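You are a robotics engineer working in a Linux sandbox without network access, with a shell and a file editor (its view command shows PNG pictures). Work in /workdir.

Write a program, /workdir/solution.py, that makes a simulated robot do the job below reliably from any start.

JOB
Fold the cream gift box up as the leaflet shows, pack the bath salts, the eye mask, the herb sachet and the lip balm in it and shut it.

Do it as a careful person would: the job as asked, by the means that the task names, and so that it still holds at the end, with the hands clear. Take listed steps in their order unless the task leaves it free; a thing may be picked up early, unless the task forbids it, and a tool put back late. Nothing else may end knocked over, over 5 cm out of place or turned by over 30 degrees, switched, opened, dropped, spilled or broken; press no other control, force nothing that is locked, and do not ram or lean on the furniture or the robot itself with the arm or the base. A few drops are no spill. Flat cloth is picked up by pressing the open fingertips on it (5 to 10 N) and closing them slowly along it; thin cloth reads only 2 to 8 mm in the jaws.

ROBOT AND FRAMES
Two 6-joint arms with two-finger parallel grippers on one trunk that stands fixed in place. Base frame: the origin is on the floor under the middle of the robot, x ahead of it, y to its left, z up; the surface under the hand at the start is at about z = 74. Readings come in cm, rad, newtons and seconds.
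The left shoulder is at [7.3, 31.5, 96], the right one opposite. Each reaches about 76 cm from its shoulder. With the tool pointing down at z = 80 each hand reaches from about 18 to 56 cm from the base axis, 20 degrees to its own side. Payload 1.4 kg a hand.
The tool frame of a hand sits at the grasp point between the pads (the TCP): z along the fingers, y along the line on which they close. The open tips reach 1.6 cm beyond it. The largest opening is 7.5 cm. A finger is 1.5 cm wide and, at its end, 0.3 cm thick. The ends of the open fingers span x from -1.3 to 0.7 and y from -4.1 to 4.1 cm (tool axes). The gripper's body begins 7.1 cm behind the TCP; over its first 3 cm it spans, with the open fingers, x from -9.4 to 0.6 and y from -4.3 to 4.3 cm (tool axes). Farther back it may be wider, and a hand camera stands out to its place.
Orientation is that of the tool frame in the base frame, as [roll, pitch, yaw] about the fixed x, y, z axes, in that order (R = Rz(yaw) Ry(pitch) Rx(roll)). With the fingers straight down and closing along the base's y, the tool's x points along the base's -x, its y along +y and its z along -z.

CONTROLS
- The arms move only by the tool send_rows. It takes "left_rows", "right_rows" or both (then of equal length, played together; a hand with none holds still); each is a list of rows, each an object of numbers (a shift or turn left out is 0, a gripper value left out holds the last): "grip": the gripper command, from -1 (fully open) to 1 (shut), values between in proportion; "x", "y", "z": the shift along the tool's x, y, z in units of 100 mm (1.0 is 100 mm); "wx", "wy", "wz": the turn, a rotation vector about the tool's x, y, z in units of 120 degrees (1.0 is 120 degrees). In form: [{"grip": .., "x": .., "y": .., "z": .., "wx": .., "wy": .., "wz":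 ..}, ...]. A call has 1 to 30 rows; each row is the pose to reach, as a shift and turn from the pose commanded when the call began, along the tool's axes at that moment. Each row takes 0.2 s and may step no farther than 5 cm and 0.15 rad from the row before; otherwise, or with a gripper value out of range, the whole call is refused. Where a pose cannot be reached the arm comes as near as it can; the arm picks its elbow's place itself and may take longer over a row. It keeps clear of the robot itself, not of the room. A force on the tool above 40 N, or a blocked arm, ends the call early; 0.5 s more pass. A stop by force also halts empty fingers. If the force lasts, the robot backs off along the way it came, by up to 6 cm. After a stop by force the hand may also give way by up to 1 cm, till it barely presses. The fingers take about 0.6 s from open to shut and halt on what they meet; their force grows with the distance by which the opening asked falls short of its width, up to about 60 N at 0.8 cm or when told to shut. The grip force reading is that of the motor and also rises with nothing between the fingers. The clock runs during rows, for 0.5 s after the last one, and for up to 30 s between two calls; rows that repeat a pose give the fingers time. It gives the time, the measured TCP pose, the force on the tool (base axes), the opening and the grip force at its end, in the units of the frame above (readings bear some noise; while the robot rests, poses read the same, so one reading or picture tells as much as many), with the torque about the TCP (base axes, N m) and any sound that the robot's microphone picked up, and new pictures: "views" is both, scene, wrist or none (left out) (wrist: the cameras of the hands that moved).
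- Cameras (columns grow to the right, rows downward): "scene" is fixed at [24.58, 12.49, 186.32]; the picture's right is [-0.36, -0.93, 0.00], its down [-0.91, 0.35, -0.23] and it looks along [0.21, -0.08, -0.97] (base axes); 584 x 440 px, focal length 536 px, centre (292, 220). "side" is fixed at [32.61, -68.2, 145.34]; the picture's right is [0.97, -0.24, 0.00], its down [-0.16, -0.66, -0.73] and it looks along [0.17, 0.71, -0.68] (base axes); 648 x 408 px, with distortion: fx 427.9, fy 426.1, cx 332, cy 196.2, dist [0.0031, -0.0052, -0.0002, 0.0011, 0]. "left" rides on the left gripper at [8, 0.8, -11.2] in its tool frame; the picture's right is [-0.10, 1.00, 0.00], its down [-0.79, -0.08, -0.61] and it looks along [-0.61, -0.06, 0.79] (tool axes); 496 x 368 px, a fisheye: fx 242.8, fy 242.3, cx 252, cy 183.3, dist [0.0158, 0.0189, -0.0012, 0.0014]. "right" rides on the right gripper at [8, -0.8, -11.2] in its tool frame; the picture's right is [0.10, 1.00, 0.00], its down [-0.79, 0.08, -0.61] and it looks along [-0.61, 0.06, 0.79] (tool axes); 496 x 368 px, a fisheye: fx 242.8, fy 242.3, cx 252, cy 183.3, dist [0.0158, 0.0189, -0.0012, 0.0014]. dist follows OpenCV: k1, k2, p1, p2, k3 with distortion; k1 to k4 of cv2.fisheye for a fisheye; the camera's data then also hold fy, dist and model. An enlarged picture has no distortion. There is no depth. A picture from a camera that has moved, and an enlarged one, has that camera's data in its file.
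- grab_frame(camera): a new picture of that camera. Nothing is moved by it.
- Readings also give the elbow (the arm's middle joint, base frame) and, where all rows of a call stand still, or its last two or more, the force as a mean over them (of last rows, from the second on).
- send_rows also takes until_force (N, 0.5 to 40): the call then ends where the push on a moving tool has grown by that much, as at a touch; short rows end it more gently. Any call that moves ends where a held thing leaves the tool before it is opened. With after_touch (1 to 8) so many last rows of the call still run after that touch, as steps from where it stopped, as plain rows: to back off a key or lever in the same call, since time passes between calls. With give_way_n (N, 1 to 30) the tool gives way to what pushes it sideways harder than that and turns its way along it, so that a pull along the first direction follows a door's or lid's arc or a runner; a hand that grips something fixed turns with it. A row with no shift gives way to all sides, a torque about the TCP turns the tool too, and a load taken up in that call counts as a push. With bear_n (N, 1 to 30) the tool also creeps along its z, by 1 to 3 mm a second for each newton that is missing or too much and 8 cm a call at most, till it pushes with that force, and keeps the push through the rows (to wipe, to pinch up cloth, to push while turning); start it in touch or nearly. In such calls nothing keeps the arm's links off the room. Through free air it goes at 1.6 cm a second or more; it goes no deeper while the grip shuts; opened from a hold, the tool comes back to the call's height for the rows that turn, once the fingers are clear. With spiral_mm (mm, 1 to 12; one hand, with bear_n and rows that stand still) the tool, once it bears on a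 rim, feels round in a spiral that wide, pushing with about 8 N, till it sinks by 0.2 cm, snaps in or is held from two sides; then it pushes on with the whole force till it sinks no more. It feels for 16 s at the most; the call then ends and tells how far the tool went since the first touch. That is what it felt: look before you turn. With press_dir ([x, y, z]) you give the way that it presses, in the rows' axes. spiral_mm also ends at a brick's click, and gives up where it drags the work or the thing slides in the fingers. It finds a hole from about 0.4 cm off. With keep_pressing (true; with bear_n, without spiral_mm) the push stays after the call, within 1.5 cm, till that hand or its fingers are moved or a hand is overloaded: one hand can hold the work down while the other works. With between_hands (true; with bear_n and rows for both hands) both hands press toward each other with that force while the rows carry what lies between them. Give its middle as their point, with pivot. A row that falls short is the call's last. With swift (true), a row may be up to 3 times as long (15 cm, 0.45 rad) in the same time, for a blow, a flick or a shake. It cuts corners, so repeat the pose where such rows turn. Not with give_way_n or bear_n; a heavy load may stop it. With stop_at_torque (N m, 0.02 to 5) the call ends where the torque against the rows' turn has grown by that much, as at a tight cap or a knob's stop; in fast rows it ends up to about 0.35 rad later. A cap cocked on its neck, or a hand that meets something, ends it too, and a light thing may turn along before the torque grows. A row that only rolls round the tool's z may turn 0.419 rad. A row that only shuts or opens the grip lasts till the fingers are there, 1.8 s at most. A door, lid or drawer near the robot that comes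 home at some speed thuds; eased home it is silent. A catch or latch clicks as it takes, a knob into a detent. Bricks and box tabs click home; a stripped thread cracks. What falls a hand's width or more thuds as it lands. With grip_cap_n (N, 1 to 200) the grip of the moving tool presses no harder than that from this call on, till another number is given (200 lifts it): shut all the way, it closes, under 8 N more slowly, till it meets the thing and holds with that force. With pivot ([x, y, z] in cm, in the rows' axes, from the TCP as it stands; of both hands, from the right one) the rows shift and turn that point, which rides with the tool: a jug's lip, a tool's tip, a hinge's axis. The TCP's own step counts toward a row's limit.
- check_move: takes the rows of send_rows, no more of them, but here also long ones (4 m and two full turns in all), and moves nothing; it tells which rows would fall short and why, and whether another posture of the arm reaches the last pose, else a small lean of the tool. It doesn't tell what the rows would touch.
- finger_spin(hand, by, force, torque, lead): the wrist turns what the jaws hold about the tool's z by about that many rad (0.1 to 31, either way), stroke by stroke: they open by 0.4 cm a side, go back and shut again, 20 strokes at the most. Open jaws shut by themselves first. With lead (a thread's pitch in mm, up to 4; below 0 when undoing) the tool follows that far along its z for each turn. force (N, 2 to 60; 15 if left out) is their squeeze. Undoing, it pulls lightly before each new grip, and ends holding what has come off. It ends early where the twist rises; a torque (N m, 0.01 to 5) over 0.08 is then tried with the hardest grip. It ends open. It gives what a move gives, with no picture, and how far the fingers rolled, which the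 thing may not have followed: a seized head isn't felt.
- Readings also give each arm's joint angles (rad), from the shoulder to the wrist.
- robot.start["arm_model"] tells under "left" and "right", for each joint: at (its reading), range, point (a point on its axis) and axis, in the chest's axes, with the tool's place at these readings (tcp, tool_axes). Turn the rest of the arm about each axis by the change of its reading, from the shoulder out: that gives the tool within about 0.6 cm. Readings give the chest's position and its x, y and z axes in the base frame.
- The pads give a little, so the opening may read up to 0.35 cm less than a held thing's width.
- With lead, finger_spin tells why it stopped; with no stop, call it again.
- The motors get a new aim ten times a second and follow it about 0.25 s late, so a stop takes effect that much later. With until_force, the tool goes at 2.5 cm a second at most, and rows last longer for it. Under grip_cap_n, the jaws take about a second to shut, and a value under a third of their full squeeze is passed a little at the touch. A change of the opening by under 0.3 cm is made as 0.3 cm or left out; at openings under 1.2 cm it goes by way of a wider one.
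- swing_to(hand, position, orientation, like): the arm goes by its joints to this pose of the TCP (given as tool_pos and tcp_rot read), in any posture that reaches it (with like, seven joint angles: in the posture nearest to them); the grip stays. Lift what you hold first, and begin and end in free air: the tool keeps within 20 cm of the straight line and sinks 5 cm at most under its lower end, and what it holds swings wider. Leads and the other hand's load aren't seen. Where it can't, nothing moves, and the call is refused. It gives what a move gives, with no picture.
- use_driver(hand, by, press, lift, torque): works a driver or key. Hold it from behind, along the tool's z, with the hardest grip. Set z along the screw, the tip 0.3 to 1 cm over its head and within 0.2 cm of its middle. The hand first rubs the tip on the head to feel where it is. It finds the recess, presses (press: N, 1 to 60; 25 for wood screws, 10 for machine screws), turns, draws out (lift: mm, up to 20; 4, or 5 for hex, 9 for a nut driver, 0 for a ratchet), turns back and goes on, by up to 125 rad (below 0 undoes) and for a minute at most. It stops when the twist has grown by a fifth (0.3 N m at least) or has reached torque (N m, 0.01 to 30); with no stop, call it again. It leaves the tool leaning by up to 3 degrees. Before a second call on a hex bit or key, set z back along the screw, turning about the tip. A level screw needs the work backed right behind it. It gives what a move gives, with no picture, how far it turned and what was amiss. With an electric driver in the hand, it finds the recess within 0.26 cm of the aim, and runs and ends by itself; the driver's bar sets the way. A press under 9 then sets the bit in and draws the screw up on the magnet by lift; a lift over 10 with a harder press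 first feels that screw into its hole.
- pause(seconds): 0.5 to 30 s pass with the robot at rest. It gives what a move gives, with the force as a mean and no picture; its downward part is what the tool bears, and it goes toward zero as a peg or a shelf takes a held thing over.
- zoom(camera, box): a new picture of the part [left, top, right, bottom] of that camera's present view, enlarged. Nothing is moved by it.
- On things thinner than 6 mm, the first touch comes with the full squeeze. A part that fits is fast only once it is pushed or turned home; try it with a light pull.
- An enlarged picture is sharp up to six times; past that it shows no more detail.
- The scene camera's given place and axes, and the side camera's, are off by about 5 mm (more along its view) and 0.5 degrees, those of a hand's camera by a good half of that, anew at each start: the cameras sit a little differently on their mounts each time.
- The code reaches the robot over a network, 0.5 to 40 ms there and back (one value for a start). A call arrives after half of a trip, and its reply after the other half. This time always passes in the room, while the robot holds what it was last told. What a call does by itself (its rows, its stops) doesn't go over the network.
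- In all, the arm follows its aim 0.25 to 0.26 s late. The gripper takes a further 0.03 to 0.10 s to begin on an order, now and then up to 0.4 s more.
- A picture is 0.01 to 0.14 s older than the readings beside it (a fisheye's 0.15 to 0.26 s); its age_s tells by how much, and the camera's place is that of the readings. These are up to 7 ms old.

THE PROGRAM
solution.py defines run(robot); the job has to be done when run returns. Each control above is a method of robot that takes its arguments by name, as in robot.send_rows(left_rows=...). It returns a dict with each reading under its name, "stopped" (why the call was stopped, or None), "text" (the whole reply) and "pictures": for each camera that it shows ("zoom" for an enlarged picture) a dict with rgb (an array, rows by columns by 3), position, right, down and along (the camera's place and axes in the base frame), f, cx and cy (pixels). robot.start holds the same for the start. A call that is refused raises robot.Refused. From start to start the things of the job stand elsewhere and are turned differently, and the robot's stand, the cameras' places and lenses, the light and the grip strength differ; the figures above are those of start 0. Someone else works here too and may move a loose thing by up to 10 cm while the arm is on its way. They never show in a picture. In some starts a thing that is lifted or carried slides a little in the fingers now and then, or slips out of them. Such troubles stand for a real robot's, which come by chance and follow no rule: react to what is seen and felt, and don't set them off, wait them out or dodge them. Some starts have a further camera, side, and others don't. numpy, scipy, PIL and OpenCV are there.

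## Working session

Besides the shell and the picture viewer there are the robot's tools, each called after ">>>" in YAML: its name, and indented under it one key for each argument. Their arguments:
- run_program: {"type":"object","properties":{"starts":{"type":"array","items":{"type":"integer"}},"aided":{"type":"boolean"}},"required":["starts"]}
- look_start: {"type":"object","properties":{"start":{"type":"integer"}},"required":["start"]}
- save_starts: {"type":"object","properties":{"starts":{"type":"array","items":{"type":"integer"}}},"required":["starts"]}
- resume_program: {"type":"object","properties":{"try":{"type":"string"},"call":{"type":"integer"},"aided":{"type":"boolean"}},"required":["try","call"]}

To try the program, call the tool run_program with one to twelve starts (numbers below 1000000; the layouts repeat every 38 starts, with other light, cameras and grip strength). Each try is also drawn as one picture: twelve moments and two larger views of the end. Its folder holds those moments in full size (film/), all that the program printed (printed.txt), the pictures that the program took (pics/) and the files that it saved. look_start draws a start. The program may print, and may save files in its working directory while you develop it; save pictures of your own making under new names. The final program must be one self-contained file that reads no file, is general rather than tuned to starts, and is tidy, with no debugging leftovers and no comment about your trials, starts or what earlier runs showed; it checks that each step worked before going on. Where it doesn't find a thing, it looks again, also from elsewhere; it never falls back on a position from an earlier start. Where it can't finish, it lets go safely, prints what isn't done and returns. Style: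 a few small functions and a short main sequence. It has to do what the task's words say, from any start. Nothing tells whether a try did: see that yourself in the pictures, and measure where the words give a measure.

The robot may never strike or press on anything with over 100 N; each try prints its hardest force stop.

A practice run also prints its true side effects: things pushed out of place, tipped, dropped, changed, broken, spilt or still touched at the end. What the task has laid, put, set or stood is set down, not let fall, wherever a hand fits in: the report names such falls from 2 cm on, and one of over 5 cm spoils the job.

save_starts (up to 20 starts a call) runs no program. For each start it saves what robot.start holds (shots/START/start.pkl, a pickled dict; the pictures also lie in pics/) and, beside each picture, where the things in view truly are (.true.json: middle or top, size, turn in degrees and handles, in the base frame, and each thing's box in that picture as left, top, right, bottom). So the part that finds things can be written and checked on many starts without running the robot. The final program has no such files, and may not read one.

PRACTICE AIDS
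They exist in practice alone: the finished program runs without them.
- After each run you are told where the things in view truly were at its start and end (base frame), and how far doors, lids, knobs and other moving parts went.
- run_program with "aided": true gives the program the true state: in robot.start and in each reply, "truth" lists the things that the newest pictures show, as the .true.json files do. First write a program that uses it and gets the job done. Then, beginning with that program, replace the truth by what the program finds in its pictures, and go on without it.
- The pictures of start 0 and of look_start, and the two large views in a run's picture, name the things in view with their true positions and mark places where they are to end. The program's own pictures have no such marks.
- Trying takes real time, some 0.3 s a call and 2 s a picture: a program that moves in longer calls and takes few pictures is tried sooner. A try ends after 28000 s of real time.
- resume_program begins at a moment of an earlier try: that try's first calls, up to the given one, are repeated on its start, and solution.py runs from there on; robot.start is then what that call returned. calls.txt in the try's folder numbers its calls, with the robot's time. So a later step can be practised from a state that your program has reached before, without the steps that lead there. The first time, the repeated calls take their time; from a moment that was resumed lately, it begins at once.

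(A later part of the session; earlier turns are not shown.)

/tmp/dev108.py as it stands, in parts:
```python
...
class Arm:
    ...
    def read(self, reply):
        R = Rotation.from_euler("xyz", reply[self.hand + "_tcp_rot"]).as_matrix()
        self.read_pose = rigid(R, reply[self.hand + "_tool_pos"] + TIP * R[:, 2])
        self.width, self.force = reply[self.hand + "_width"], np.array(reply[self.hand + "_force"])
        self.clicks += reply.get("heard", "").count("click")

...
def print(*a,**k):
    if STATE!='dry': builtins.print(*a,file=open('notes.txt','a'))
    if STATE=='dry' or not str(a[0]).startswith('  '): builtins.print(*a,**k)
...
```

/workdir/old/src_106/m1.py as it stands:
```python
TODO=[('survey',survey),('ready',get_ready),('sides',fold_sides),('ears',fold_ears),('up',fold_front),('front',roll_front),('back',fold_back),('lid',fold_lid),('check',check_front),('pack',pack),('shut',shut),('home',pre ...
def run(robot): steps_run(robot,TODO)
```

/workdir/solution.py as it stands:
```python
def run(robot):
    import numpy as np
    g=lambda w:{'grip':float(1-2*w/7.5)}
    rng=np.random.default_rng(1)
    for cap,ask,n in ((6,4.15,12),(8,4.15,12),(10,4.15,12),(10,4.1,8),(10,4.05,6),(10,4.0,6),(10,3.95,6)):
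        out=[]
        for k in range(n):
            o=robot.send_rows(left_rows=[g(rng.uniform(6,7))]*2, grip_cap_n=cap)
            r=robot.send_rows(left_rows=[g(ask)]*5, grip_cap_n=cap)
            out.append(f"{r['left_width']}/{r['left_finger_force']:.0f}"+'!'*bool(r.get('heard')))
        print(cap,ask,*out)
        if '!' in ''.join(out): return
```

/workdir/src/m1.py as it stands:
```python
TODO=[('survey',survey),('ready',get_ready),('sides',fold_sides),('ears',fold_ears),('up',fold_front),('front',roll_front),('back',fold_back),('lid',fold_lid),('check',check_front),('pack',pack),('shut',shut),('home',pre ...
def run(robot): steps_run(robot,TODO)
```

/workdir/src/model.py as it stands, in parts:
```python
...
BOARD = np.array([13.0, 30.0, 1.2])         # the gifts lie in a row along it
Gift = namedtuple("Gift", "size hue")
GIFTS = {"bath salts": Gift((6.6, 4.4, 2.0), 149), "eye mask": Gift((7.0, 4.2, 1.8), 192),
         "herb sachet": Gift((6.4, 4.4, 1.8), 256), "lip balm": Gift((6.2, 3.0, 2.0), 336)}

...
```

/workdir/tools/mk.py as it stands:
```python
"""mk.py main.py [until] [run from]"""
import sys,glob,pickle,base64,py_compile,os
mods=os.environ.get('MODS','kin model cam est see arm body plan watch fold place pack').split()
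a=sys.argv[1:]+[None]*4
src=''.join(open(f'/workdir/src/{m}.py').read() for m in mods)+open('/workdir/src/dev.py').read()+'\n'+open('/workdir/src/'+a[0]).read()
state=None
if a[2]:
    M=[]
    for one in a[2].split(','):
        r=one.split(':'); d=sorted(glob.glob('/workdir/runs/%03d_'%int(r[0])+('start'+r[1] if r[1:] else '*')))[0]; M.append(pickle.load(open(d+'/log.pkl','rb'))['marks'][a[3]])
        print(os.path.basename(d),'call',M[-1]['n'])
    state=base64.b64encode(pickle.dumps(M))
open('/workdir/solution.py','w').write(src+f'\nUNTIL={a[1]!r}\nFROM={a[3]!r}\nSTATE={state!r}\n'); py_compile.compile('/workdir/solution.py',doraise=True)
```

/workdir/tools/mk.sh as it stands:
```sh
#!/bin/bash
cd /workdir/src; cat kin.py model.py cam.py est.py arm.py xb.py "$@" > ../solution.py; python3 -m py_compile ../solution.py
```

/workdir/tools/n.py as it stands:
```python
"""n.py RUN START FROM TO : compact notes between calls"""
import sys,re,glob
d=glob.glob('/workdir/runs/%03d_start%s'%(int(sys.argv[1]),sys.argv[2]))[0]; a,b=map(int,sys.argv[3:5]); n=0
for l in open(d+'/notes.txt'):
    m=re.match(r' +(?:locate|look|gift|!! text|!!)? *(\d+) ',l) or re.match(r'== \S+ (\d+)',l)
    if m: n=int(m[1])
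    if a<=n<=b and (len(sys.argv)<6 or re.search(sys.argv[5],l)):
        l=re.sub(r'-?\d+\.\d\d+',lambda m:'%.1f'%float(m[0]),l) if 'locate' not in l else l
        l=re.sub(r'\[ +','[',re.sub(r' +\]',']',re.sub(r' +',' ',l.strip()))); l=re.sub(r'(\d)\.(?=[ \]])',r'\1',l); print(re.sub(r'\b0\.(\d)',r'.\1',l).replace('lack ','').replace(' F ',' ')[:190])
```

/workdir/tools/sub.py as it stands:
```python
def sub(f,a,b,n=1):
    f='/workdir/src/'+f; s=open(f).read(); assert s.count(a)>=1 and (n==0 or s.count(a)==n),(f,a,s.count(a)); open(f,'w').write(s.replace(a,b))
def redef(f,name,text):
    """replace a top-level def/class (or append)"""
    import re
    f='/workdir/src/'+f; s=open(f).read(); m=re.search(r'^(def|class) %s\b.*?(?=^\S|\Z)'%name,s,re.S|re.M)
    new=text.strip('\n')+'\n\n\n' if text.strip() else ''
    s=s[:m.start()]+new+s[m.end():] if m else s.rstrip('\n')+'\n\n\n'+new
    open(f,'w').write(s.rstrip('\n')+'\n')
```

View /tmp/m.png

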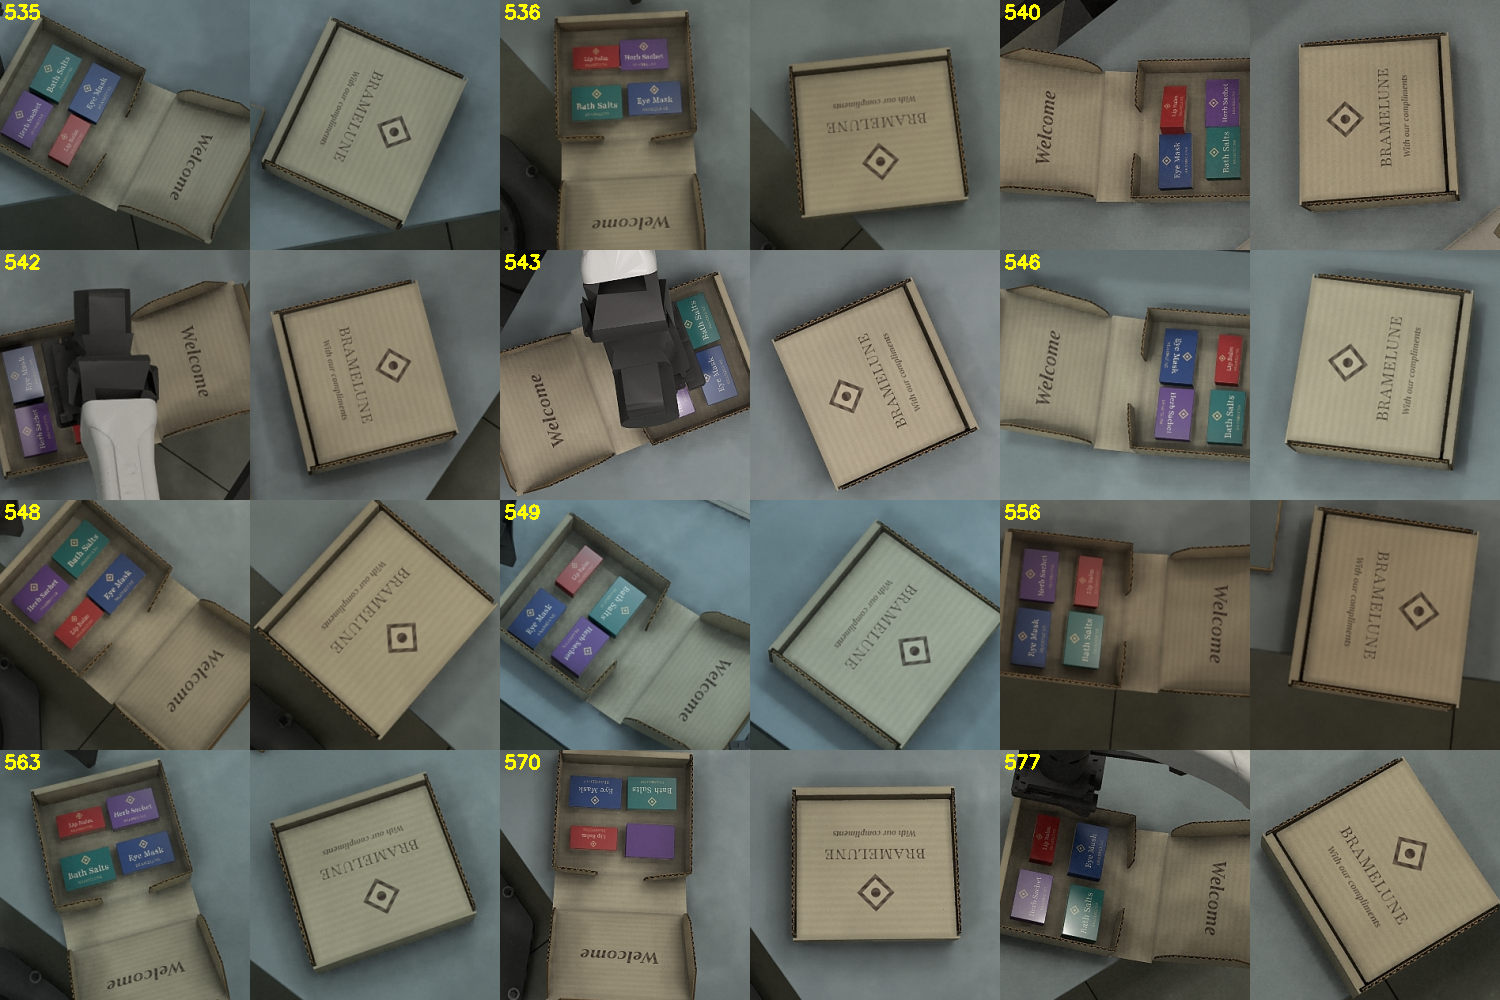

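```bash
cd /workdir && python3 - <<'E'
exec(open('/workdir/tools/sub.py').read())
sub('model.py','''"size hue")
GIFTS = {"bath salts": Gift((6.6, 4.4, 2.0), 149), "eye mask": Gift((7.0, 4.2, 1.8), 192),
         "herb sachet": Gift((6.4, 4.4, 1.8), 256), "lip balm": Gift((6.2, 3.0, 2.0), 336)}''','''"size hue squeeze")
GIFTS = {"bath salts": Gift((6.6, 4.4, 2.0), 149, 8.0), "eye mask": Gift((7.0, 4.2, 1.8), 192, 7.0),
         "herb sachet": Gift((6.4, 4.4, 1.8), 256, 5.0), "lip balm": Gift((6.2, 3.0, 2.0), 336, 7.0)}''')
import glob,re,numpy as np
size={'bath salts':6.6,'eye mask':7,'herb sachet':6.4,'lip balm':6.2}
R=[]
for f in sorted(glob.glob('runs/10[2-8]*/notes.txt')):
    G={}
    for l in open(f):
        m=re.match(r'  room (\w+ \w+) (\S+) \[(.*)\] true \[(.*)\] (\S+)',l)
        if m and float(m[2])>-.5: G[m[1]]=(np.array(m[3].split(),float),np.array(m[4].split(),float),float(m[5]))
    for g,(b,t,tilt) in G.items():
        if abs(t[0])<9: R.append((abs(t[0]),t[1]-(3.1 if t[1]>0 else -2.8),8.5-abs(t[0])-size[g]/2,abs(t[0])-size[g]/2,b[0]-t[0]))
        if 3<tilt<170: print(f,g,t,tilt)
R=np.array(R); print(len(R)); print(np.percentile(R,[0,2,10,50,90,98,100],axis=0).round(2))
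E
python3 tools/n.py 108 546 25 285 '!!|==|plan|slid|Trouble|retry|look|again' | head -50; cat runs/108_start546/printed.txt
```

```text
runs/103_start406/notes.txt eye mask [ 3.88 -5.37  2.4 ] 90.0
runs/103_start406/notes.txt lip balm [-4.96 -5.76  1.8 ] 90.0
runs/107_start515/notes.txt herb sachet [ 3.28 -3.15  2.1 ] 17.0
runs/108_start540/notes.txt lip balm [2.84 3.13 2.2 ] 17.0
282
[[ 2.71 -2.96  0.44 -0.59 -5.12]
 [ 2.98 -0.66  0.72 -0.34 -3.66]
 [ 3.31 -0.35  0.97  0.04 -1.78]
 [ 3.78 -0.01  1.48  0.51 -0.21]
 [ 4.17  0.64  1.92  0.92  0.24]
 [ 4.32  0.8   2.41  1.12  0.5 ]
 [ 4.96  1.22  2.56  1.86  0.73]]
== ready 29 t=51
== real 49 cpu 5 [36.1 -17.9 184.1] off .2 .2 .1 |
plan 4.1 at [34 -12 184.1] right (0, 1, 0) pin [5.5 -2.5] [.2 -.3 .9] [-.2 -1 -.3] 14.3s
plan 3.3 at [34 -16 184.1] right (0, 1, 12) pin [5.5 0] [.2 -.3 .9] [-.2 -1 -.3] 5.8s
look 42 expected | off .2 .2 .1
slid True [34 -16 74 184.1] [34.4 -16.4 74.0 185.1]
plan 3.8 at [34 -12 185.1] left (-3, -1, -33) pin [3 2.5] [.2 .1 1.0] [.3 -.9 0] 7.8s
plan 3.9 at [34 -16 185.1] right (0, 1, 0) pin [5.5 -2.5] [.2 -.3 .9] [-.2 -.9 -.3] 5.2s
plan 3.8 at [34 -20 185.1] right (3, 1, 0) pin [5.5 -2.5] [.2 -.3 .9] [-.2 -.9 -.3] 5.0s
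plan 6.4 at [34 -24 185.1] right (-3, 1, 0) pin [5.5 5] [.1 -.6 .8] [.2 -.7 -.6] 4.3s
plan 2.8 at [34 -28 185.1] right (0, -1, 0) pin [3 0] [-.1 -.6 .8] [-.8 -.4 -.5] 2.7s
look 55 expected | off .1 .1 .4
slid True [34 -28 74.0 185.1] [33.8 -26.0 74.0 186.4]
plan 3.1 at [33.8 -26.0 186.4] right (0, -1, 0) pin [3 -2.5] [.1 -.5 .9] [-.6 -.7 -.4] 3.6s
plan 10.1 at [33.8 -26.0 186.4] right (3, 1, 0) pin [3 -5] [.3 -.4 .9] [-.2 -.9 -.4] 3.7s
plan 3.6 at [34 -12 186.4] left (-3, -1, -33) pin [5.5 0] [0 .2 1.0] [-0 -1 .2] 8.2s
plan 3.8 at [34 -16 186.4] right (0, 1, 0) pin [5.5 -2.5] [.2 -.3 .9] [-.2 -.9 -.3] 7.7s
plan 6.1 at [34 -20 186.4] right (-3, 1, 0) pin [5.5 5] [.1 -.6 .8] [.2 -.8 -.6] 5.6s
plan 6.2 at [34 -24 186.4] right (-3, 1, 0) pin [5.5 5] [.1 -.6 .8] [.2 -.8 -.6] 4.2s
look 96 expected | off -.0 .1 .3
slid True [34 -12 74.0 186.4] [33.8 -14.8 74.0 185.3]
plan 4.0 at [33.8 -14.8 185.3] right (0, 1, 0) pin [5.5 -2.5] [.2 -.3 .9] [-.2 -.9 -.3] 9.7s
plan 9.0 at [34 -32 185.3] right (-3, -1, 0) pin [0 -5] [.1 -.6 .8] [-.6 -.7 -.5] 3.0s
plan 6.0 at [34 -36 185.3] right (3, -1, 0) pin [-3 -5] [.1 -.6 .8] [-1 -.2 -0] 3.3s
look 140 expected | off -.2 -.1 .4 s-=10(15)
slid True [34 -36 74.0 185.3] [33.3 -31.1 74.0 187.4]
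plan 4.0 at [34 -12 187.4] left (-3, -1, -33) pin [0 2.5] [.4 .1 .9] [.3 -1 0] 1.1s
look 153 expected | off -.1 -.0 -.0
slid True [34 -12 74.0 187.4] [33.6 -15.3 74.0 186.0]
plan 4.7 at [34 -12 186.0] left (-3, -1, -33) pin [-0 2.5] [.4 .1 .9] [.3 -1 0] 1.2s
plan 11.2 at [34 -32 186.0] right (-3, -1, 0) pin [0 -5] [.1 -.6 .8] [-.6 -.7 -.5] 2.7s
plan 6.0 at [34 -36 186.0] right (3, -1, 0) pin [-3 -5] [.1 -.6 .8] [-1 -.2 -0] 2.1s
plan 4.7 at [34 -12 186.0] left (-3, -1, -33) pin [-0 2.5] [.4 .1 .9] [.3 -1 0] 1.0s
look 166 expected | off -.1 .0 -.2
slid True [34 -12 74.0 186.0] [33.7 -12.9 74.1 185.8]
plan 8.6 at [33.7 -12.9 185.8] left (-3, -1, -33) pin [0 2.5] [.4 .1 .9] [.3 -1 0] 1.3s
look 200 expected s-=81 | off -.1 .0 -.1 s-=81(82)
plan 2.7 at [33.8 -12.9 185.9] left ('side-', 0, 30, -1, 42) pin [10.7 5] [-0 .2 1.0] [0 -1 .2] 2.5s
look 230 expected s-=81 s+=17 | off -.0 .0 -.6 s+=14(18) s-=81(82)
plan 2.7 at [37 -16 190.0] right (-3, 1, -12) pin [3 0] [-.1 -.5 .9] [1 -.3 -0] .4s
look 244 expected | off .0 .0 .1
slid True [37 -16 74.0 190.0] [36.8 -15.8 74.1 190.1]
plan 7.0 at [36.8 -15.8 190.1] right (-3, 1, -12) pin [3 0] [-.1 -.5 .9] [1 -.3 -0] .6s
!! 258 stopped stopped in row 4 (left hand): the force on the tool passed its limit at 40 N (the readings are from after the stop); the commanded pose is now the measured one
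look 280 expected s+=81 | off .1 .0 -.3 s+=80(80)
== sides 280 t=554
== real 760 cpu 148 [37.0 -15.9 190.7] off .1 .0 -.3 | fE+=-1 s+=80 fE-=-1 s-=82 bE+=-1 bE-=-1 wing+=6
plan .1 at [37.0 -15.9 190.7] right (1, 0, 0, 155) pin [-4 -15.5] [.2 -.0 1.0] [1 -.2 -.2] .6s
== survey 0 t=0
== ready 29 t=51
== sides 280 t=554
== ears 387 t=794
== up 458 t=932
== front 562 t=1106
== back 597 t=1176
== lid 669 t=1339
== check 669 t=1339
== pack 814 t=1542
== shut 906 t=1679
== home 918 t=1708
```

```bash
cd /workdir && cat src/place.py; sed -n 1,41p src/model.py; cat src/main.py
```

```text
# ---------------------------------------------------------------- putting the box where the hands have room

EASY = 4.0          # a plan that costs less is good enough
DRAG_FORCE = 8.0


class NoRoom(Trouble):
    pass


@contextmanager
def supposing(work, place):
    """Lets the box stand elsewhere, in thought."""
    index, real = work.belief.index["box"], work.belief["box"]
    work.belief.x[index] = place
    yield
    work.belief.x[index] = real


def clearance(work, points, place):
    """The least by which the card is clear of things and of the trunk, and its middle behind the table's edge."""
    points = carry(placed(place), points)
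    return min(gap_between(np.pad(points, ((0, 0), (0, 1))), work.things) - 1.5, points[:, 0].min() - TRUNK_FRONT - 1.5,
               points[:, 0].mean() - work.edge - 3, place[0] - work.edge - 4)


def walls_up(work):
    return [name for name in SIDES if work.belief.angles[name] > 60]


def free_places(work, liked):
    """Places to which the box can be slid, those near the one liked or its mirror image first. A flat blank keeps its turn."""
    here, points, places = work.belief["box"], work.card(), []
    for x, y, yaw in (liked, (liked[0], -liked[1], 180 - liked[2])):
        more = 3 * (1 - np.cos(here[3] - np.radians(yaw))) if walls_up(work) else 5 * (y > 0)
        turns = np.radians(yaw + np.arange(-45, 46, 15)) if walls_up(work) else here[3:]
        for ahead, aside, turned in product(max(-3, work.edge + 4.2 - x) + np.arange(0, 19, 3), range(-24, 13, 4), turns):
            cost = more + np.hypot(ahead, aside / 2) + 8 * (1 - np.cos(turned - np.radians(yaw))) ** 0.5
            places.append((cost, x + ahead, y + aside, here[2], here[3] + (turned - here[3] + np.pi) % (2 * np.pi) - np.pi))
    least = min(clearance(work, points, here) - 0.3, 0)
    return (place for place in np.array(sorted(places))[:, 1:] if clearance(work, points, place) > 0
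            and all(clearance(work, points, on_way) > least for on_way in np.linspace(here, place, 12)))


def holds(work):
    """Ways to take hold of the box, with their cost: jaws on a side wall, or else a finger on the floor."""
    now = work.belief.angles
    if walls_up(work):
        return [(abs(spot) / 20 + (slant / 30) ** 2, wall_hold(name, 86, spot, slant, camera))
                for name, spot, slant, camera in product(walls_up(work), WALL_SPOTS, (0, -20, 20), (1, -1))]
    return [((tilt / 50) ** 2 + np.hypot(*spot) / 30, Step(rigid(lean(way, tilt, way + camera), [*spot, CARD]), 0.0, now, -np.eye(3), DRAG_FORCE))
            for spot, way, tilt, camera in product(((0, 0), (0, -5), (0, 5), (5, 0)), range(0, 360, 45), (8, 25), (0, 90, -90))]


def slide(work, place):
    """Slides the box towards a place, as far as one hand can with one hold."""
    here, gripped = work.belief["box"], bool(walls_up(work))

    def cost(option, budget):
        arm, step, part = option
        total = 0.0
        for at in np.linspace(here + part * (place - here), here, 4):
            with supposing(work, at):
                total = max(total, stroke_cost(work, arm, [step, drawn_back(step)], PANELS)[0])
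            if total > min(budget, UNFIT):
                return np.inf
        return total

    best, _ = cheapest([(so_far + 6 * (1 - part), (arm, step, part)) for so_far, step in holds(work)
                        for arm in work.arms for part in (1.0, 0.6, 0.3)], cost)
    if not best:
        raise Trouble("no hand can move the box")
    arm, step, part = best
    park(work, arm.partner)
    travel(work, arm, work.belief.box @ drawn_back(step).pose, 3.5 * gripped)
    aim(work, arm)
    here = work.belief["box"]
    arm.move(work.belief.box @ step.pose, pace=1.0)
    push = np.zeros(3) if gripped else DRAG_FORCE * (0.5 * unit((place - here)[:3] * [1, 1, 0]) - UP)
    arm.grip(0, hold=1) if gripped else arm.press(push * UP)
    held, start = inverse(work.belief.box) @ arm.goal, arm.pose
    arm.follow([arm.wanted] * 2, push=push)
    arm.move(*[placed(at) @ held for at in np.linspace(here, here + part * (place - here), 9)[1:]], pace=1.2, push=push, hold=2)
    end = arm.goal[:3, 3] + start[:3, 3] - carry(work.belief.box, held[:3, 3])
    for _ in range(2):
        arm.shift(np.clip(end - arm.pose[:3, 3], -1.5, 1.5) * [1, 1, 0], pace=0.5, push=push)
    box = arm.pose @ inverse(start) @ work.belief.box
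    turned = rotvec(box[:3, :3] @ work.belief.box[:3, :3].T)[2] * gripped
    work.belief.assume("box", [*box[:2, 3], here[2], here[3] + turned], [1.0, 1.0, 0.05, 0.06])
    arm.grip(3.0, hold=1) if gripped else arm.follow([arm.wanted] * 3)
    arm.move(arm.goal @ rigid(np.eye(3), -4 * UP), pace=1.5)
    look(work, arm)
    return part == 1


def bring(work, place):
    let_go(work)
    for attempt in range(5):
        if slide(work, place):
            return
    raise Trouble("the box doesn't get to its place")


def with_room(work, liked, plan):
    """plan() gives a cost and what is to be done; if that is too awkward where the box stands, the box is moved first."""
    for attempt in range(4):
        cost, *found = plan()
        if cost < EASY * (1 + attempt) and cost < UNFIT:
            return found
        let_go(work)
        lowest, best = min(cost - 1, UNFIT), None
        for k, place in enumerate(islice(free_places(work, liked), 200)):
            with supposing(work, place):
                lowest, best = min((lowest, best), (plan()[0], place), key=lambda pair: pair[0])
            if lowest < min(0.75 * EASY + k / 15, UNFIT) or k >= 60 and lowest < UNFIT:
                break
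        if best is not None:
            bring(work, best)
        elif cost < UNFIT:
            return plan()[1:]
        else:
            break
    raise NoRoom("the hands find no room for it")


# ---------------------------------------------------------------- the box
# Box frame (cm): origin under the middle of the floor, x to its right side, y to the lid, z up.

TABLE = 74.0
CARD = 0.3


def mirrored(half):
    return half + [(-x, y) for x, y in reversed(half)]


def box_panels():
    """name: (parent, a point of the crease, the way out from the crease, outline in the flat blank)"""
    panels = {
        "floor": (None, (0, 0), (0, 0), mirrored([(8.65, -7.91), (8.65, 7.91)])),
        "front": ("floor", (0, -7.91), (0, -1), mirrored([(8.62, -7.91), (8.77, -8.4), (8.77, -12.81)])),
        "top": ("front", (0, -12.81), (0, -1), mirrored([(8.33, -12.81), (8.33, -13.5)])),
        "inner": ("top", (0, -13.5), (0, -1), mirrored([(8.32, -13.5), (8.03, -18.08), (6.5, -18.08), (6.2, -18.38),
                                                       (3.22, -18.38), (2.95, -18.08)])),
        "back": ("floor", (0, 7.91), (0, 1), mirrored([(8.6, 7.91), (8.6, 12.81)])),
        "lid": ("back", (0, 12.81), (0, 1), mirrored([(8.22, 12.81), (8.22, 27.6)])),
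        "flap": ("lid", (0, 27.6), (0, 1), mirrored([(7.68, 27.6), (6.5, 31.62)])),
    }
    for s, tag in ((1, "+"), (-1, "-")):
        for name, parent, at, out, outline in (
            ("side", "floor", (8.65, 0), (1, 0), [(8.65, -7.57), (13.5, -7.57), (13.5, 7.57), (8.65, 7.57)]),
            ("front ear", "side" + tag, (0, -7.57), (0, -1),
             [(8.95, -7.57), (8.95, -13.45), (12.28, -13.45), (13.3, -11.43), (13.3, -7.57)]),
            ("back ear", "side" + tag, (0, 7.57), (0, 1),
             [(8.95, 7.57), (13.28, 7.57), (13.28, 11.2), (12.26, 13.17), (8.95, 13.17)]),
            ("wing", "lid", (8.2, 0), (1, 0), [(8.2, 13.44), (8.95, 13.6), (9.75, 14.12), (10.6, 15.05), (11.4, 16.25),
                                               (12.22, 17.88), (12.22, 25.25), (8.2, 26.86)]),
        ):
            panels[name + tag] = (parent, (s * at[0], at[1]), (s * out[0], out[1]), [(s * x, y) for x, y in outline])
    return panels


PANELS = box_panels()
SLOTS = [[(s * 2.9, -7.45), (s * 6.55, -7.45), (s * 6.55, -6.96), (s * 2.9, -6.96)] for s in (1, -1)]


# ---------------------------------------------------------------- the job

JOBS = (
    ("finding the box", survey),
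    ("finding the gifts", get_ready),
    ("folding the sides up", fold_sides),
    ("folding the ears in", fold_ears),
    ("folding the front wall up", fold_front),
    ("rolling the front wall over till its tabs click", roll_front),
    ("folding the back wall up", fold_back),
    ("folding the lid's wings and flap in", fold_lid),
    ("checking the front wall", check_front),
    ("packing the gifts", pack),
    ("shutting the lid", shut),
    ("pressing the lid home", press_home),
)


def run(robot):
    work = Work(robot)
    for done, (_, job) in enumerate(JOBS):
        try:
            persist(work, job)
        except (Trouble, robot.Refused) as trouble:
            with suppress(Trouble, robot.Refused):
                withdraw(work)
            print(f"Stopped: {trouble}. Not done: {', '.join(name for name, _ in JOBS[done:])}.")
            return
    print("The box is folded, packed and shut.")
```

```bash
cd /workdir && python3 tools/n.py 108 546 56 170 | grep -v "^plan" | cut -c1-130 | head -70; for r in 104 105 107 108; do for f in runs/${r}_*/notes.txt; do echo -n "$(grep -c slid $f) "; done; echo; done
```

```text
locate 60 [.99, .97] moved .1 left [-.21 -.19 -.14] off .0 .1 .4
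locate 67 [.98, .97] moved .1 right [.15 -.09 -.01] off .1 .1 .4
70 0>0 [-14.0 .3 .1] [.3 -.3 -.2] [.3 -.3 .1]
71 3>0 [-13.9 .4 .1] [-.1 -.1 .3] [-0 -11 .5]
72 6>0 [-13.9 .4 .1] [-.0 -.1 .6] [-0 -11 1.7]
73 9>3 [-13.9 .4 .4] [-0 -.1 .6] [0 -10.9 3.3]
74 13>8 [-13.9 .3 .8] [.0 -.0 .5] [0 -10.7 4.3]
75 16>10 [-13.9 .4 .9] [.0 -.1 .5] [0 -10.6 4.9]
76 19>14 [-13.8 .4 1.3] [.1 -.1 .5] [-0 -10.5 5.5]
77 22>16 [-13.8 .4 1.5] [.1 -.1 .5] [0 -10.4 5.9]
78 25>18 [-13.7 .4 1.7] [.1 -.1 .6] [-0 -10.3 6.3]
79 28>5 [-7.4 -.3 .3] [-6.0 .6 2.2] [-0 -10.2 6.9]
locate 86 [.99, .98] moved .1 right [.04 -.25 .01] off -.0 .1 .4 s-=0(5)
locate 96 [.99, .97] moved 2.7 right [.35 -2.38 -.23] off -.0 .1 .3
look 96 expected | off -.0 .1 .3
slid True [34 -12 74.0 186.4] [33.8 -14.8 74.0 185.3]
locate 100 [.99, .98] moved .1 left [.02 .07 -.15] off -.0 .1 .3
locate 107 [.99, .95] moved .1 right [.15 .05 -.03] off .0 .0 .3
110 0>5 [-13.9 -.5 .2] [.2 .5 -.1] [.1 .5 .2]
111 3>5 [-13.9 -.5 .2] [.0 -.0 .3] [-0 -11 .2]
112 6>4 [-13.9 -.5 .2] [.1 -.0 .6] [0 -11 1.3]
113 9>9 [-13.9 -.5 .6] [.0 -0 .4] [-0 -10.9 3]
114 13>12 [-13.9 -.5 .8] [.1 -.0 .5] [-0 -10.8 4]
115 16>16 [-13.8 -.5 1.1] [.1 -0 .4] [0 -10.7 4.6]
116 19>18 [-13.8 -.5 1.4] [.1 .0 .5] [-0 -10.6 5.1]
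117 22>21 [-13.7 -.5 1.6] [.1 0 .4] [-0 -10.5 5.6]
118 25>23 [-13.6 -.5 1.8] [.1 0 .6] [0 -10.4 5.9]
119 28>28 [-13.5 -.5 2.1] [.1 -.0 .5] [-0 -10.3 6.5]
120 32>29 [-13.4 -.5 2.3] [.2 -.0 .6] [0 -10.2 6.7]
121 35>33 [-13.3 -.5 2.6] [.2 .0 .5] [-0 -10.2 7.2]
locate 130 [.99, .97] moved .1 right [-0 .07 -.1] off -.0 .0 .3 s-=9(15)
locate 140 [.99, .98] moved 5.7 right [.62 5.13 -.05] off -.2 -.1 .4 s-=10(15)
look 140 expected | off -.2 -.1 .4 s-=10(15)
slid True [34 -36 74.0 185.3] [33.3 -31.1 74.0 187.4]
locate 143 [.99, .98] moved .1 right [-.03 .02 .06] off -.1 -.1 .4 s-=11(15)
locate 153 [.99, .97] moved 3.5 right [-.07 -3.12 -.17] off -.1 -.0 -.0
look 153 expected | off -.1 -.0 -.0
slid True [34 -12 74.0 187.4] [33.6 -15.3 74.0 186.0]
locate 156 [.99, .98] moved .0 right [.06 -.04 -.01] off -.1 -.1 -.1
locate 166 [.99, .98] moved .7 right [.16 -.56 -.12] off -.1 .0 -.2
look 166 expected | off -.1 .0 -.2
slid True [34 -12 74.0 186.0] [33.7 -12.9 74.1 185.8]
locate 169 [.99, .96] moved .0 right [.02 -.05 .05] off -.1 -.0 -.2
5 5 6 4 9 7 6 9 6 5 4 10 
7 5 4 4 6 6 6 5 6 4 8 6 
4 7 9 5 10 5 7 5 4 6 6 4 
6 4 6 6 4 12 5 6 11 6 4 7 
```

```bash
cd /workdir && grep -n "def persist" -A28 src/*.py | cut -d- -f3- ; python3 - <<'E'
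import glob,re,numpy as np
R=[]
for f in sorted(glob.glob('runs/10[2-8]*/notes.txt')):
    d=[]
    for l in open(f):
        m=re.match(r'  slid True \[(.*)\] \[(.*)\]',l)
        if m:
            a,b=[np.array(x.split(),float) for x in m.groups()]; d.append(np.linalg.norm((a-b)[:2]))
    R+=d
    if d and max(d)>1.6: print(f[5:-10],np.round(d,1))
print(len(R),np.percentile(R,[50,90,97]))
E
```

```text
src/plan.py:290:def persist(work, job):
    """Does a job; after a mishap the hands withdraw, and it is taken up again with a fresh look and more room."""
    for work.caution in (0.0, 0.5, 1.0):
        try:
            return job(work)
        except Trouble as trouble:
            print("Taking it up again:", trouble)
            inspect(work)
    job(work)
102_start382 [ 0.1  0.1  0.3  0.5  0.2 11.5]
102_start385 [0.1 0.1 0.3 0.4 1.6]
102_start387 [2.4 0.5 0.2 0.1 0.1 0.2 0.2 0.4 0.2]
102_start389 [1.8 0.2 0.1 0.5 0. ]
102_start392 [1.6 0.4 0.1 0.2 0.2]
102_start395 [ 1.   0.1  0.2  0.1  0.1  0.6  2.1 14.7 20.8 17.1 16.1]
102_start397 [ 1.4  0.5  0.1  0.1  0.2  9.   8.2 13. ]
102_start399 [1.9 0.3 0.4 0.1 0.4]
102_start401 [1.6 0.3 0.1 0.  0.5 0.2 0.5]
103_start383 [1.6 0.3 0.2 0.2 0.4 0.3 0.8 0.2]
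103_start406 [ 1.3  0.5  0.3  0.1  0.3  2.7  1.3 13.3 13.2 14.4 22.5 17.  19.1 17.3
 18.7 18.5 15.8]
103_start408 [1.9 0.1 0.2 0.1 0.2 0.4]
104_start393 [0.5 0.1 0.3 0.1 0.1 0.1 0.4 2.  0.3]
104_start394 [1.2 2.6 0.4 0.1 0.2 0.5 0.4]
104_start403 [2.6 0.2 0.4 0.1 1.2 0.4]
104_start414 [2.3 0.3 0.3 0.2 0.1 0.8]
104_start416 [1.9 0.1 0.2 0.3]
104_start417 [2.6 0.2 0.1 0.2 0.2 0.2 0.2 0.3 0.5 0.3]
105_start425 [1.9 0.3 0.2 0.3 0.8 0.2]
105_start441 [2.3 0.3 0.2 0.4]
105_start449 [1.8 0.8 0.2 0.3 0.6 0.1]
107_start525 [2.1 0.3 0.4 0.8 0.4 1.3 0.3 0.6 0.7]
107_start527 [2.2 0.7 0.2 0.3 0.  0.1 0.4]
108_start535 [2.4 0.1 0.4 0.2 0.6 0.2]
108_start536 [2.2 0.  0.1 0.3]
108_start546 [0.6 2.  2.8 5.  3.4 1.  0.2 0.2 0.2 0.3 0.7 0.5]
108_start549 [1.7 0.3 0.  0.5 0.5 0.7]
108_start563 [1.9 1.1 0.1 0.3 0.9 0.3]
108_start577 [1.9 0.4 0.2 0.2 0.3 0.4 0.3]
444 [ 0.32015377  1.64103927 13.17076656]
```

```bash
cd /workdir && python3 - <<'E'
exec(open('/workdir/tools/sub.py').read())
sub('place.py','as far as one hand can with one hold."""','as far as one hand can with one hold. Tells whether it is there."""')
sub('place.py','    return part == 1\n','    return part == 1 and np.linalg.norm((work.belief["box"] - place)[:2]) < 2.5\n')
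E
python3 tools/mk.py m1.py && python3 -c "import ast;ast.parse(open('solution.py').read())" && grep -n "def close_on" -A30 solution.py
```

```text
2104:def close_on(arm, width, squeeze):
2105-    """Fingertips that bear on the board don't close, so the hand eases off it. Tells whether the jaws hold that width."""
2106-    for ease in (0, 1, 1):
2107-        arm.press(ease * UP)
2108-        arm.grip(0, hold=4, squeeze=squeeze)
2109-        if arm.width < width + 0.6:
2110-            return arm.width > THINNEST
2111-    return False
2112-
2113-
2114-def pick(work, arm, name, held, width):
2115-    """Takes a gift up, unless a finger lands on something. Tells whether it is in the hand."""
2116-    if not come_over(work, arm, name, held, width):
2117-        return False
2118-    pose = placed(work.gifts[name]) @ held
2119-    pose = pose @ rigid(np.eye(3), [0, roomiest(work.gifts, pose, width)[1], 0])
2120-    arm.move(shifted(pose, 2.5 * UP), pace=1.0)
2121-    arm.settle(0.12)
2122-    arm.move(pose, pace=0.6)
2123-    gripped = arm.lack[2] > -0.9
2124-    if gripped:
2125-        arm.settle(0.25)
2126-        gripped = close_on(arm, width, GIFTS[name].squeeze)
2127-        if not gripped:
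2128-            arm.grip(min(arm.width + 1.0, OPEN))
2129-    work.carried = (arm, pose) if gripped else None
2130-    arm.shift(3.5 * UP, pace=1.2)
2131-    return still_held(work, arm)
2132-
2133-
2134-def still_held(work, arm):
```

>>> run_program:
  starts: [536,527,524,529,546,570,543,415,388,410,433,84]
  aided: true

```text
start 536: the program ran to its end; ended at 1279 s after 765 calls; force stops 0; side effects: none; picture: runs/127_start536/film.png
truly, at the start (base frame, cm): cream gift box middle [52.8, -7.5, 74.1], turned 157.0 degrees; bath salts middle [52.0, 25.0, 76.2], turned -54.0 degrees; cream gift box inside top [52.7, -7.7, 74.3], turned 157.0 degrees; eye mask middle [58.7, 28.7, 76.1], turned -59.0 degrees; herb sachet middle [71.4, 37.0, 76.1], turned -60.0 degrees; lip balm middle [64.8, 33.2, 76.2], turned -53.0 degrees; cream gift box right back ear middle [38.5, -12.6, 74.1], turned to 0.0 degrees (shut 90.0, open 0.0); cream gift box right side middle [42.6, -3.1, 74.1], turned to 0.0 degrees (shut 90.0, open 0.0); cream gift box right lid wing middle [35.4, -22.4, 74.1], turned to 0.0 degrees (shut 90.0, open 0.0); cream gift box back wall middle [48.7, -17.0, 74.1], turned to -0.0 degrees (shut 90.0, open 0.0); cream gift box right front ear middle [46.8, 6.5, 74.1], turned to -0.0 degrees (shut 90.0, open 0.0); cream gift box lid middle [44.8, -26.1, 74.1], turned to 0.0 degrees (shut 90.0, open 0.0); cream gift box front wall middle [56.9, 2.0, 74.1], turned to -0.0 degrees (shut 90.0, open 0.0); cream gift box wall top middle [58.0, 4.6, 74.1], turned to -0.0 degrees (shut 90.0, open 0.0); cream gift box lid flap middle [41.1, -34.7, 74.1], turned to 0.0 degrees (shut 90.0, open 0.0); cream gift box left back ear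 middle [58.9, -21.4, 74.1], turned to 0.0 degrees (shut 90.0, open 0.0)
truly, at the end (base frame, cm): cream gift box middle [41.7, -8.9, 74.1], turned 141.0 degrees; bath salts middle [36.8, -9.2, 75.3], turned -39.0 degrees; cream gift box inside top [41.6, -9.1, 74.3], turned 141.0 degrees; eye mask middle [42.6, -13.5, 75.2], turned -39.0 degrees; herb sachet middle [46.3, -8.4, 75.2], turned -39.0 degrees; lip balm middle [41.2, -4.5, 75.3], turned -41.0 degrees; cream gift box left back ear middle [41.6, -18.5, 76.6], turned to 89.4 degrees (shut 90.0, open 0.0); cream gift box back wall middle [36.7, -15.2, 76.6], turned to 87.6 degrees (shut 90.0, open 0.0); cream gift box right back ear middle [32.4, -11.1, 76.6], turned to 89.4 degrees (shut 90.0, open 0.0); cream gift box lid middle [41.3, -9.5, 78.7], turned to 95.0 degrees (shut 90.0, open 0.0); cream gift box left lid wing middle [47.9, -14.5, 76.8], turned to 88.4 degrees (shut 90.0, open 0.0); cream gift box left side middle [48.5, -14.4, 76.6], turned to 89.7 degrees (shut 90.0, open 0.0); gift board middle [61.6, 31.1, 74.6], turned -57.0 degrees; cream gift box right lid wing middle [35.0, -4.1, 76.8], turned to 87.9 degrees (shut 90.0, open 0.0)
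truly, parts that move: cream gift box right back ear turns from 90 (shut) to 0 (open) degrees: 0 at the start, -1.6 to 155 on the way, 89.4 at the end; cream gift box right side turns from 90 (shut) to 0 (open) degrees: 0 at the start, 0 to 135.1 on the way, 89.7 at the end; cream gift box right lid wing turns from 90 (shut) to 0 (open) degrees: 0 at the start, 0 to 148.8 on the way, 87.9 at the end; cream gift box back wall turns from 90 (shut) to 0 (open) degrees: -0 at the start, -3.7 to 90.5 on the way, 87.6 at the end; cream gift box right front ear turns from 90 (shut) to 0 (open) degrees: -0 at the start, -1.6 to 154.5 on the way, 89.6 at the end; cream gift box lid turns from 90 (shut) to 0 (open) degrees: 0 at the start, -0.5 to 95 on the way, 95 at the end; cream gift box front wall turns from 90 (shut) to 0 (open) degrees: -0 at the start, -1.5 to 90.6 on the way, 89.5 at the end; cream gift box wall top turns from 90 (shut) to 0 (open) degrees: -0 at the start, -0.3 to 81.6 on the way, 81 at the end
== survey 0 t=0
== ready 29 t=46
== sides 158 t=237
== ears 260 t=449
== up 312 t=541
== front 412 t=710
== back 455 t=793
== lid 531 t=954
== check 531 t=954
== pack 673 t=1132
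== shut 753 t=1250
== home 765 t=1279

start 527: the program ran to its end; ended at 1369 s after 777 calls; force stops 0; side effects: none; picture: runs/127_start527/film.png
truly, at the start (base frame, cm): cream gift box middle [45.6, -23.3, 74.1], turned -176.0 degrees; bath salts middle [63.3, 19.8, 76.2], turned 69.0 degrees; cream gift box inside top [45.6, -23.5, 74.3], turned -176.0 degrees; eye mask middle [56.4, 23.2, 76.1], turned 64.0 degrees; herb sachet middle [42.5, 29.2, 76.1], turned 63.0 degrees; lip balm middle [49.3, 25.8, 76.2], turned 70.0 degrees; cream gift box right front ear middle [33.7, -13.6, 74.1], turned to -0.0 degrees (shut 90.0, open 0.0); cream gift box right side middle [34.5, -24.1, 74.1], turned to 0.0 degrees (shut 90.0, open 0.0); cream gift box front wall middle [44.8, -12.9, 74.1], turned to -0.0 degrees (shut 90.0, open 0.0); cream gift box wall top middle [44.6, -10.2, 74.1], turned to -0.0 degrees (shut 90.0, open 0.0); cream gift box inner wall middle [44.4, -7.4, 74.1], turned to 0.0 degrees (shut 90.0, open 0.0); cream gift box right back ear middle [35.2, -34.4, 74.1], turned to 0.0 degrees (shut 90.0, open 0.0); cream gift box left front ear middle [55.9, -12.0, 74.1], turned to -0.0 degrees (shut 90.0, open 0.0); cream gift box back wall middle [46.3, -33.6, 74.1], turned to -0.0 degrees (shut 90.0, open 0.0); cream gift box left side middle [56.6, -22.5, 74.1], turned to 0.0 degrees (shut 90.0, open 0.0); cream gift box right lid wing middle [37.0, -44.5, 74.1], turned to 0.0 degrees (shut 90.0, open 0.0)
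truly, at the end (base frame, cm): cream gift box middle [41.5, -9.1, 74.1], turned 141.0 degrees; bath salts middle [42.5, -14.1, 75.3], turned -39.0 degrees; cream gift box inside top [41.4, -9.2, 74.3], turned 141.0 degrees; eye mask middle [40.2, -4.2, 75.2], turned -40.0 degrees; herb sachet middle [46.1, -9.1, 75.2], turned -40.0 degrees; lip balm middle [36.6, -9.2, 75.3], turned -39.0 degrees; cream gift box left back ear middle [41.4, -18.7, 76.6], turned to 89.4 degrees (shut 90.0, open 0.0); cream gift box back wall middle [36.5, -15.3, 76.6], turned to 87.6 degrees (shut 90.0, open 0.0); cream gift box right back ear middle [32.1, -11.3, 76.6], turned to 89.5 degrees (shut 90.0, open 0.0); gift board middle [52.8, 24.3, 74.6], turned 67.0 degrees; cream gift box lid middle [41.1, -9.6, 78.7], turned to 95.0 degrees (shut 90.0, open 0.0); cream gift box left lid wing middle [47.6, -14.6, 76.8], turned to 88.5 degrees (shut 90.0, open 0.0); cream gift box left side middle [48.3, -14.5, 76.6], turned to 89.7 degrees (shut 90.0, open 0.0); cream gift box right lid wing middle [34.8, -4.3, 76.8], turned to 88.1 degrees (shut 90.0, open 0.0); cream gift box right side middle [34.8, -3.7, 76.6], turned to 89.7 degrees (shut 90.0, open 0.0)
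truly, parts that move: cream gift box right front ear turns from 90 (shut) to 0 (open) degrees: -0 at the start, -5.2 to 152.5 on the way, 89.6 at the end; cream gift box right side turns from 90 (shut) to 0 (open) degrees: 0 at the start, 0 to 137 on the way, 89.7 at the end; cream gift box front wall turns from 90 (shut) to 0 (open) degrees: -0 at the start, -1.5 to 90.6 on the way, 89.5 at the end; cream gift box wall top turns from 90 (shut) to 0 (open) degrees: -0 at the start, -0.2 to 81.1 on the way, 80.8 at the end; cream gift box inner wall turns from 90 (shut) to 0 (open) degrees: 0 at the start, 0 to 122.6 on the way, 98.3 at the end; cream gift box right back ear turns from 90 (shut) to 0 (open) degrees: 0 at the start, -5.2 to 150 on the way, 89.5 at the end; cream gift box left front ear turns from 90 (shut) to 0 (open) degrees: -0 at the start, -6.3 to 134 on the way, 89.6 at the end; cream gift box back wall turns from 90 (shut) to 0 (open) degrees: -0 at the start, -1.6 to 90.5 on the way, 87.6 at the end
== survey 0 t=0
== ready 29 t=50
== sides 178 t=271
== ears 287 t=508
== up 356 t=633
== front 459 t=813
== back 493 t=884
== lid 566 t=1043
== check 566 t=1043
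== pack 687 t=1219
== shut 765 t=1340
== home 777 t=1369

start 524: the program ran to its end; ended at 1354 s after 774 calls; force stops 0; side effects: none; picture: runs/127_start524/film.png
truly, at the start (base frame, cm): cream gift box middle [47.5, -8.5, 74.1], turned 164.0 degrees; bath salts middle [53.5, 19.5, 76.2], turned 46.0 degrees; cream gift box inside top [47.5, -8.7, 74.3], turned 164.0 degrees; eye mask middle [48.6, 25.3, 76.1], turned 41.0 degrees; herb sachet middle [38.3, 36.5, 76.1], turned 40.0 degrees; lip balm middle [43.2, 30.7, 76.2], turned 47.0 degrees; cream gift box right side middle [36.8, -5.4, 74.1], turned to 0.0 degrees (shut 90.0, open 0.0); cream gift box right back ear middle [34.0, -15.3, 74.1], turned to 0.0 degrees (shut 90.0, open 0.0); cream gift box right front ear middle [39.8, 4.7, 74.1], turned to -0.0 degrees (shut 90.0, open 0.0); gift board middle [45.8, 27.9, 74.6], turned 43.0 degrees; cream gift box right lid wing middle [32.1, -25.4, 74.1], turned to 0.0 degrees (shut 90.0, open 0.0); cream gift box back wall middle [44.6, -18.5, 74.1], turned to -0.0 degrees (shut 90.0, open 0.0); cream gift box front wall middle [50.4, 1.5, 74.1], turned to -0.0 degrees (shut 90.0, open 0.0); cream gift box wall top middle [51.2, 4.2, 74.1], turned to -0.0 degrees (shut 90.0, open 0.0); cream gift box inner wall middle [51.9, 6.8, 74.1], turned to 0.0 degrees (shut 90.0, open 0.0); cream gift box lid middle [41.9, -27.9, 74.1], turned to 0.0 degrees (shut 90.0, open 0.0)
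truly, at the end (base frame, cm): cream gift box middle [42.7, -8.5, 74.1], turned 142.0 degrees; bath salts middle [47.2, -8.1, 75.3], turned -38.0 degrees; cream gift box inside top [42.6, -8.7, 74.3], turned 142.0 degrees; eye mask middle [41.3, -3.6, 75.2], turned -38.0 degrees; herb sachet middle [43.8, -13.4, 75.2], turned -38.0 degrees; lip balm middle [38.0, -9.1, 75.3], turned -38.0 degrees; gift board middle [45.8, 27.9, 74.6], turned 43.0 degrees; cream gift box left back ear middle [42.7, -18.2, 76.6], turned to 89.4 degrees (shut 90.0, open 0.0); cream gift box back wall middle [37.8, -14.9, 76.6], turned to 87.6 degrees (shut 90.0, open 0.0); cream gift box right back ear middle [33.3, -10.9, 76.6], turned to 89.4 degrees (shut 90.0, open 0.0); cream gift box lid middle [42.2, -9.1, 78.7], turned to 95.0 degrees (shut 90.0, open 0.0); cream gift box left lid wing middle [48.9, -14.0, 76.8], turned to 88.7 degrees (shut 90.0, open 0.0); cream gift box left side middle [49.5, -13.8, 76.6], turned to 89.7 degrees (shut 90.0, open 0.0); cream gift box right lid wing middle [35.9, -3.9, 76.8], turned to 88.8 degrees (shut 90.0, open 0.0); cream gift box right side middle [35.8, -3.2, 76.6], turned to 89.7 degrees (shut 90.0, open 0.0)
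truly, parts that move: cream gift box right side turns from 90 (shut) to 0 (open) degrees: 0 at the start, 0 to 136 on the way, 89.7 at the end; cream gift box right back ear turns from 90 (shut) to 0 (open) degrees: 0 at the start, -3.1 to 147.9 on the way, 89.4 at the end; cream gift box right front ear turns from 90 (shut) to 0 (open) degrees: -0 at the start, -3.2 to 149.9 on the way, 89.6 at the end; cream gift box right lid wing turns from 90 (shut) to 0 (open) degrees: 0 at the start, 0 to 153.4 on the way, 88.8 at the end; cream gift box back wall turns from 90 (shut) to 0 (open) degrees: -0 at the start, -1.5 to 90.5 on the way, 87.6 at the end; cream gift box front wall turns from 90 (shut) to 0 (open) degrees: -0 at the start, -8.5 to 90.6 on the way, 89.5 at the end; cream gift box wall top turns from 90 (shut) to 0 (open) degrees: -0 at the start, -0.2 to 81 on the way, 80.8 at the end; cream gift box inner wall turns from 90 (shut) to 0 (open) degrees: 0 at the start, 0 to 122.1 on the way, 98.3 at the end
== survey 0 t=0
== ready 29 t=48
== sides 197 t=307
== ears 311 t=551
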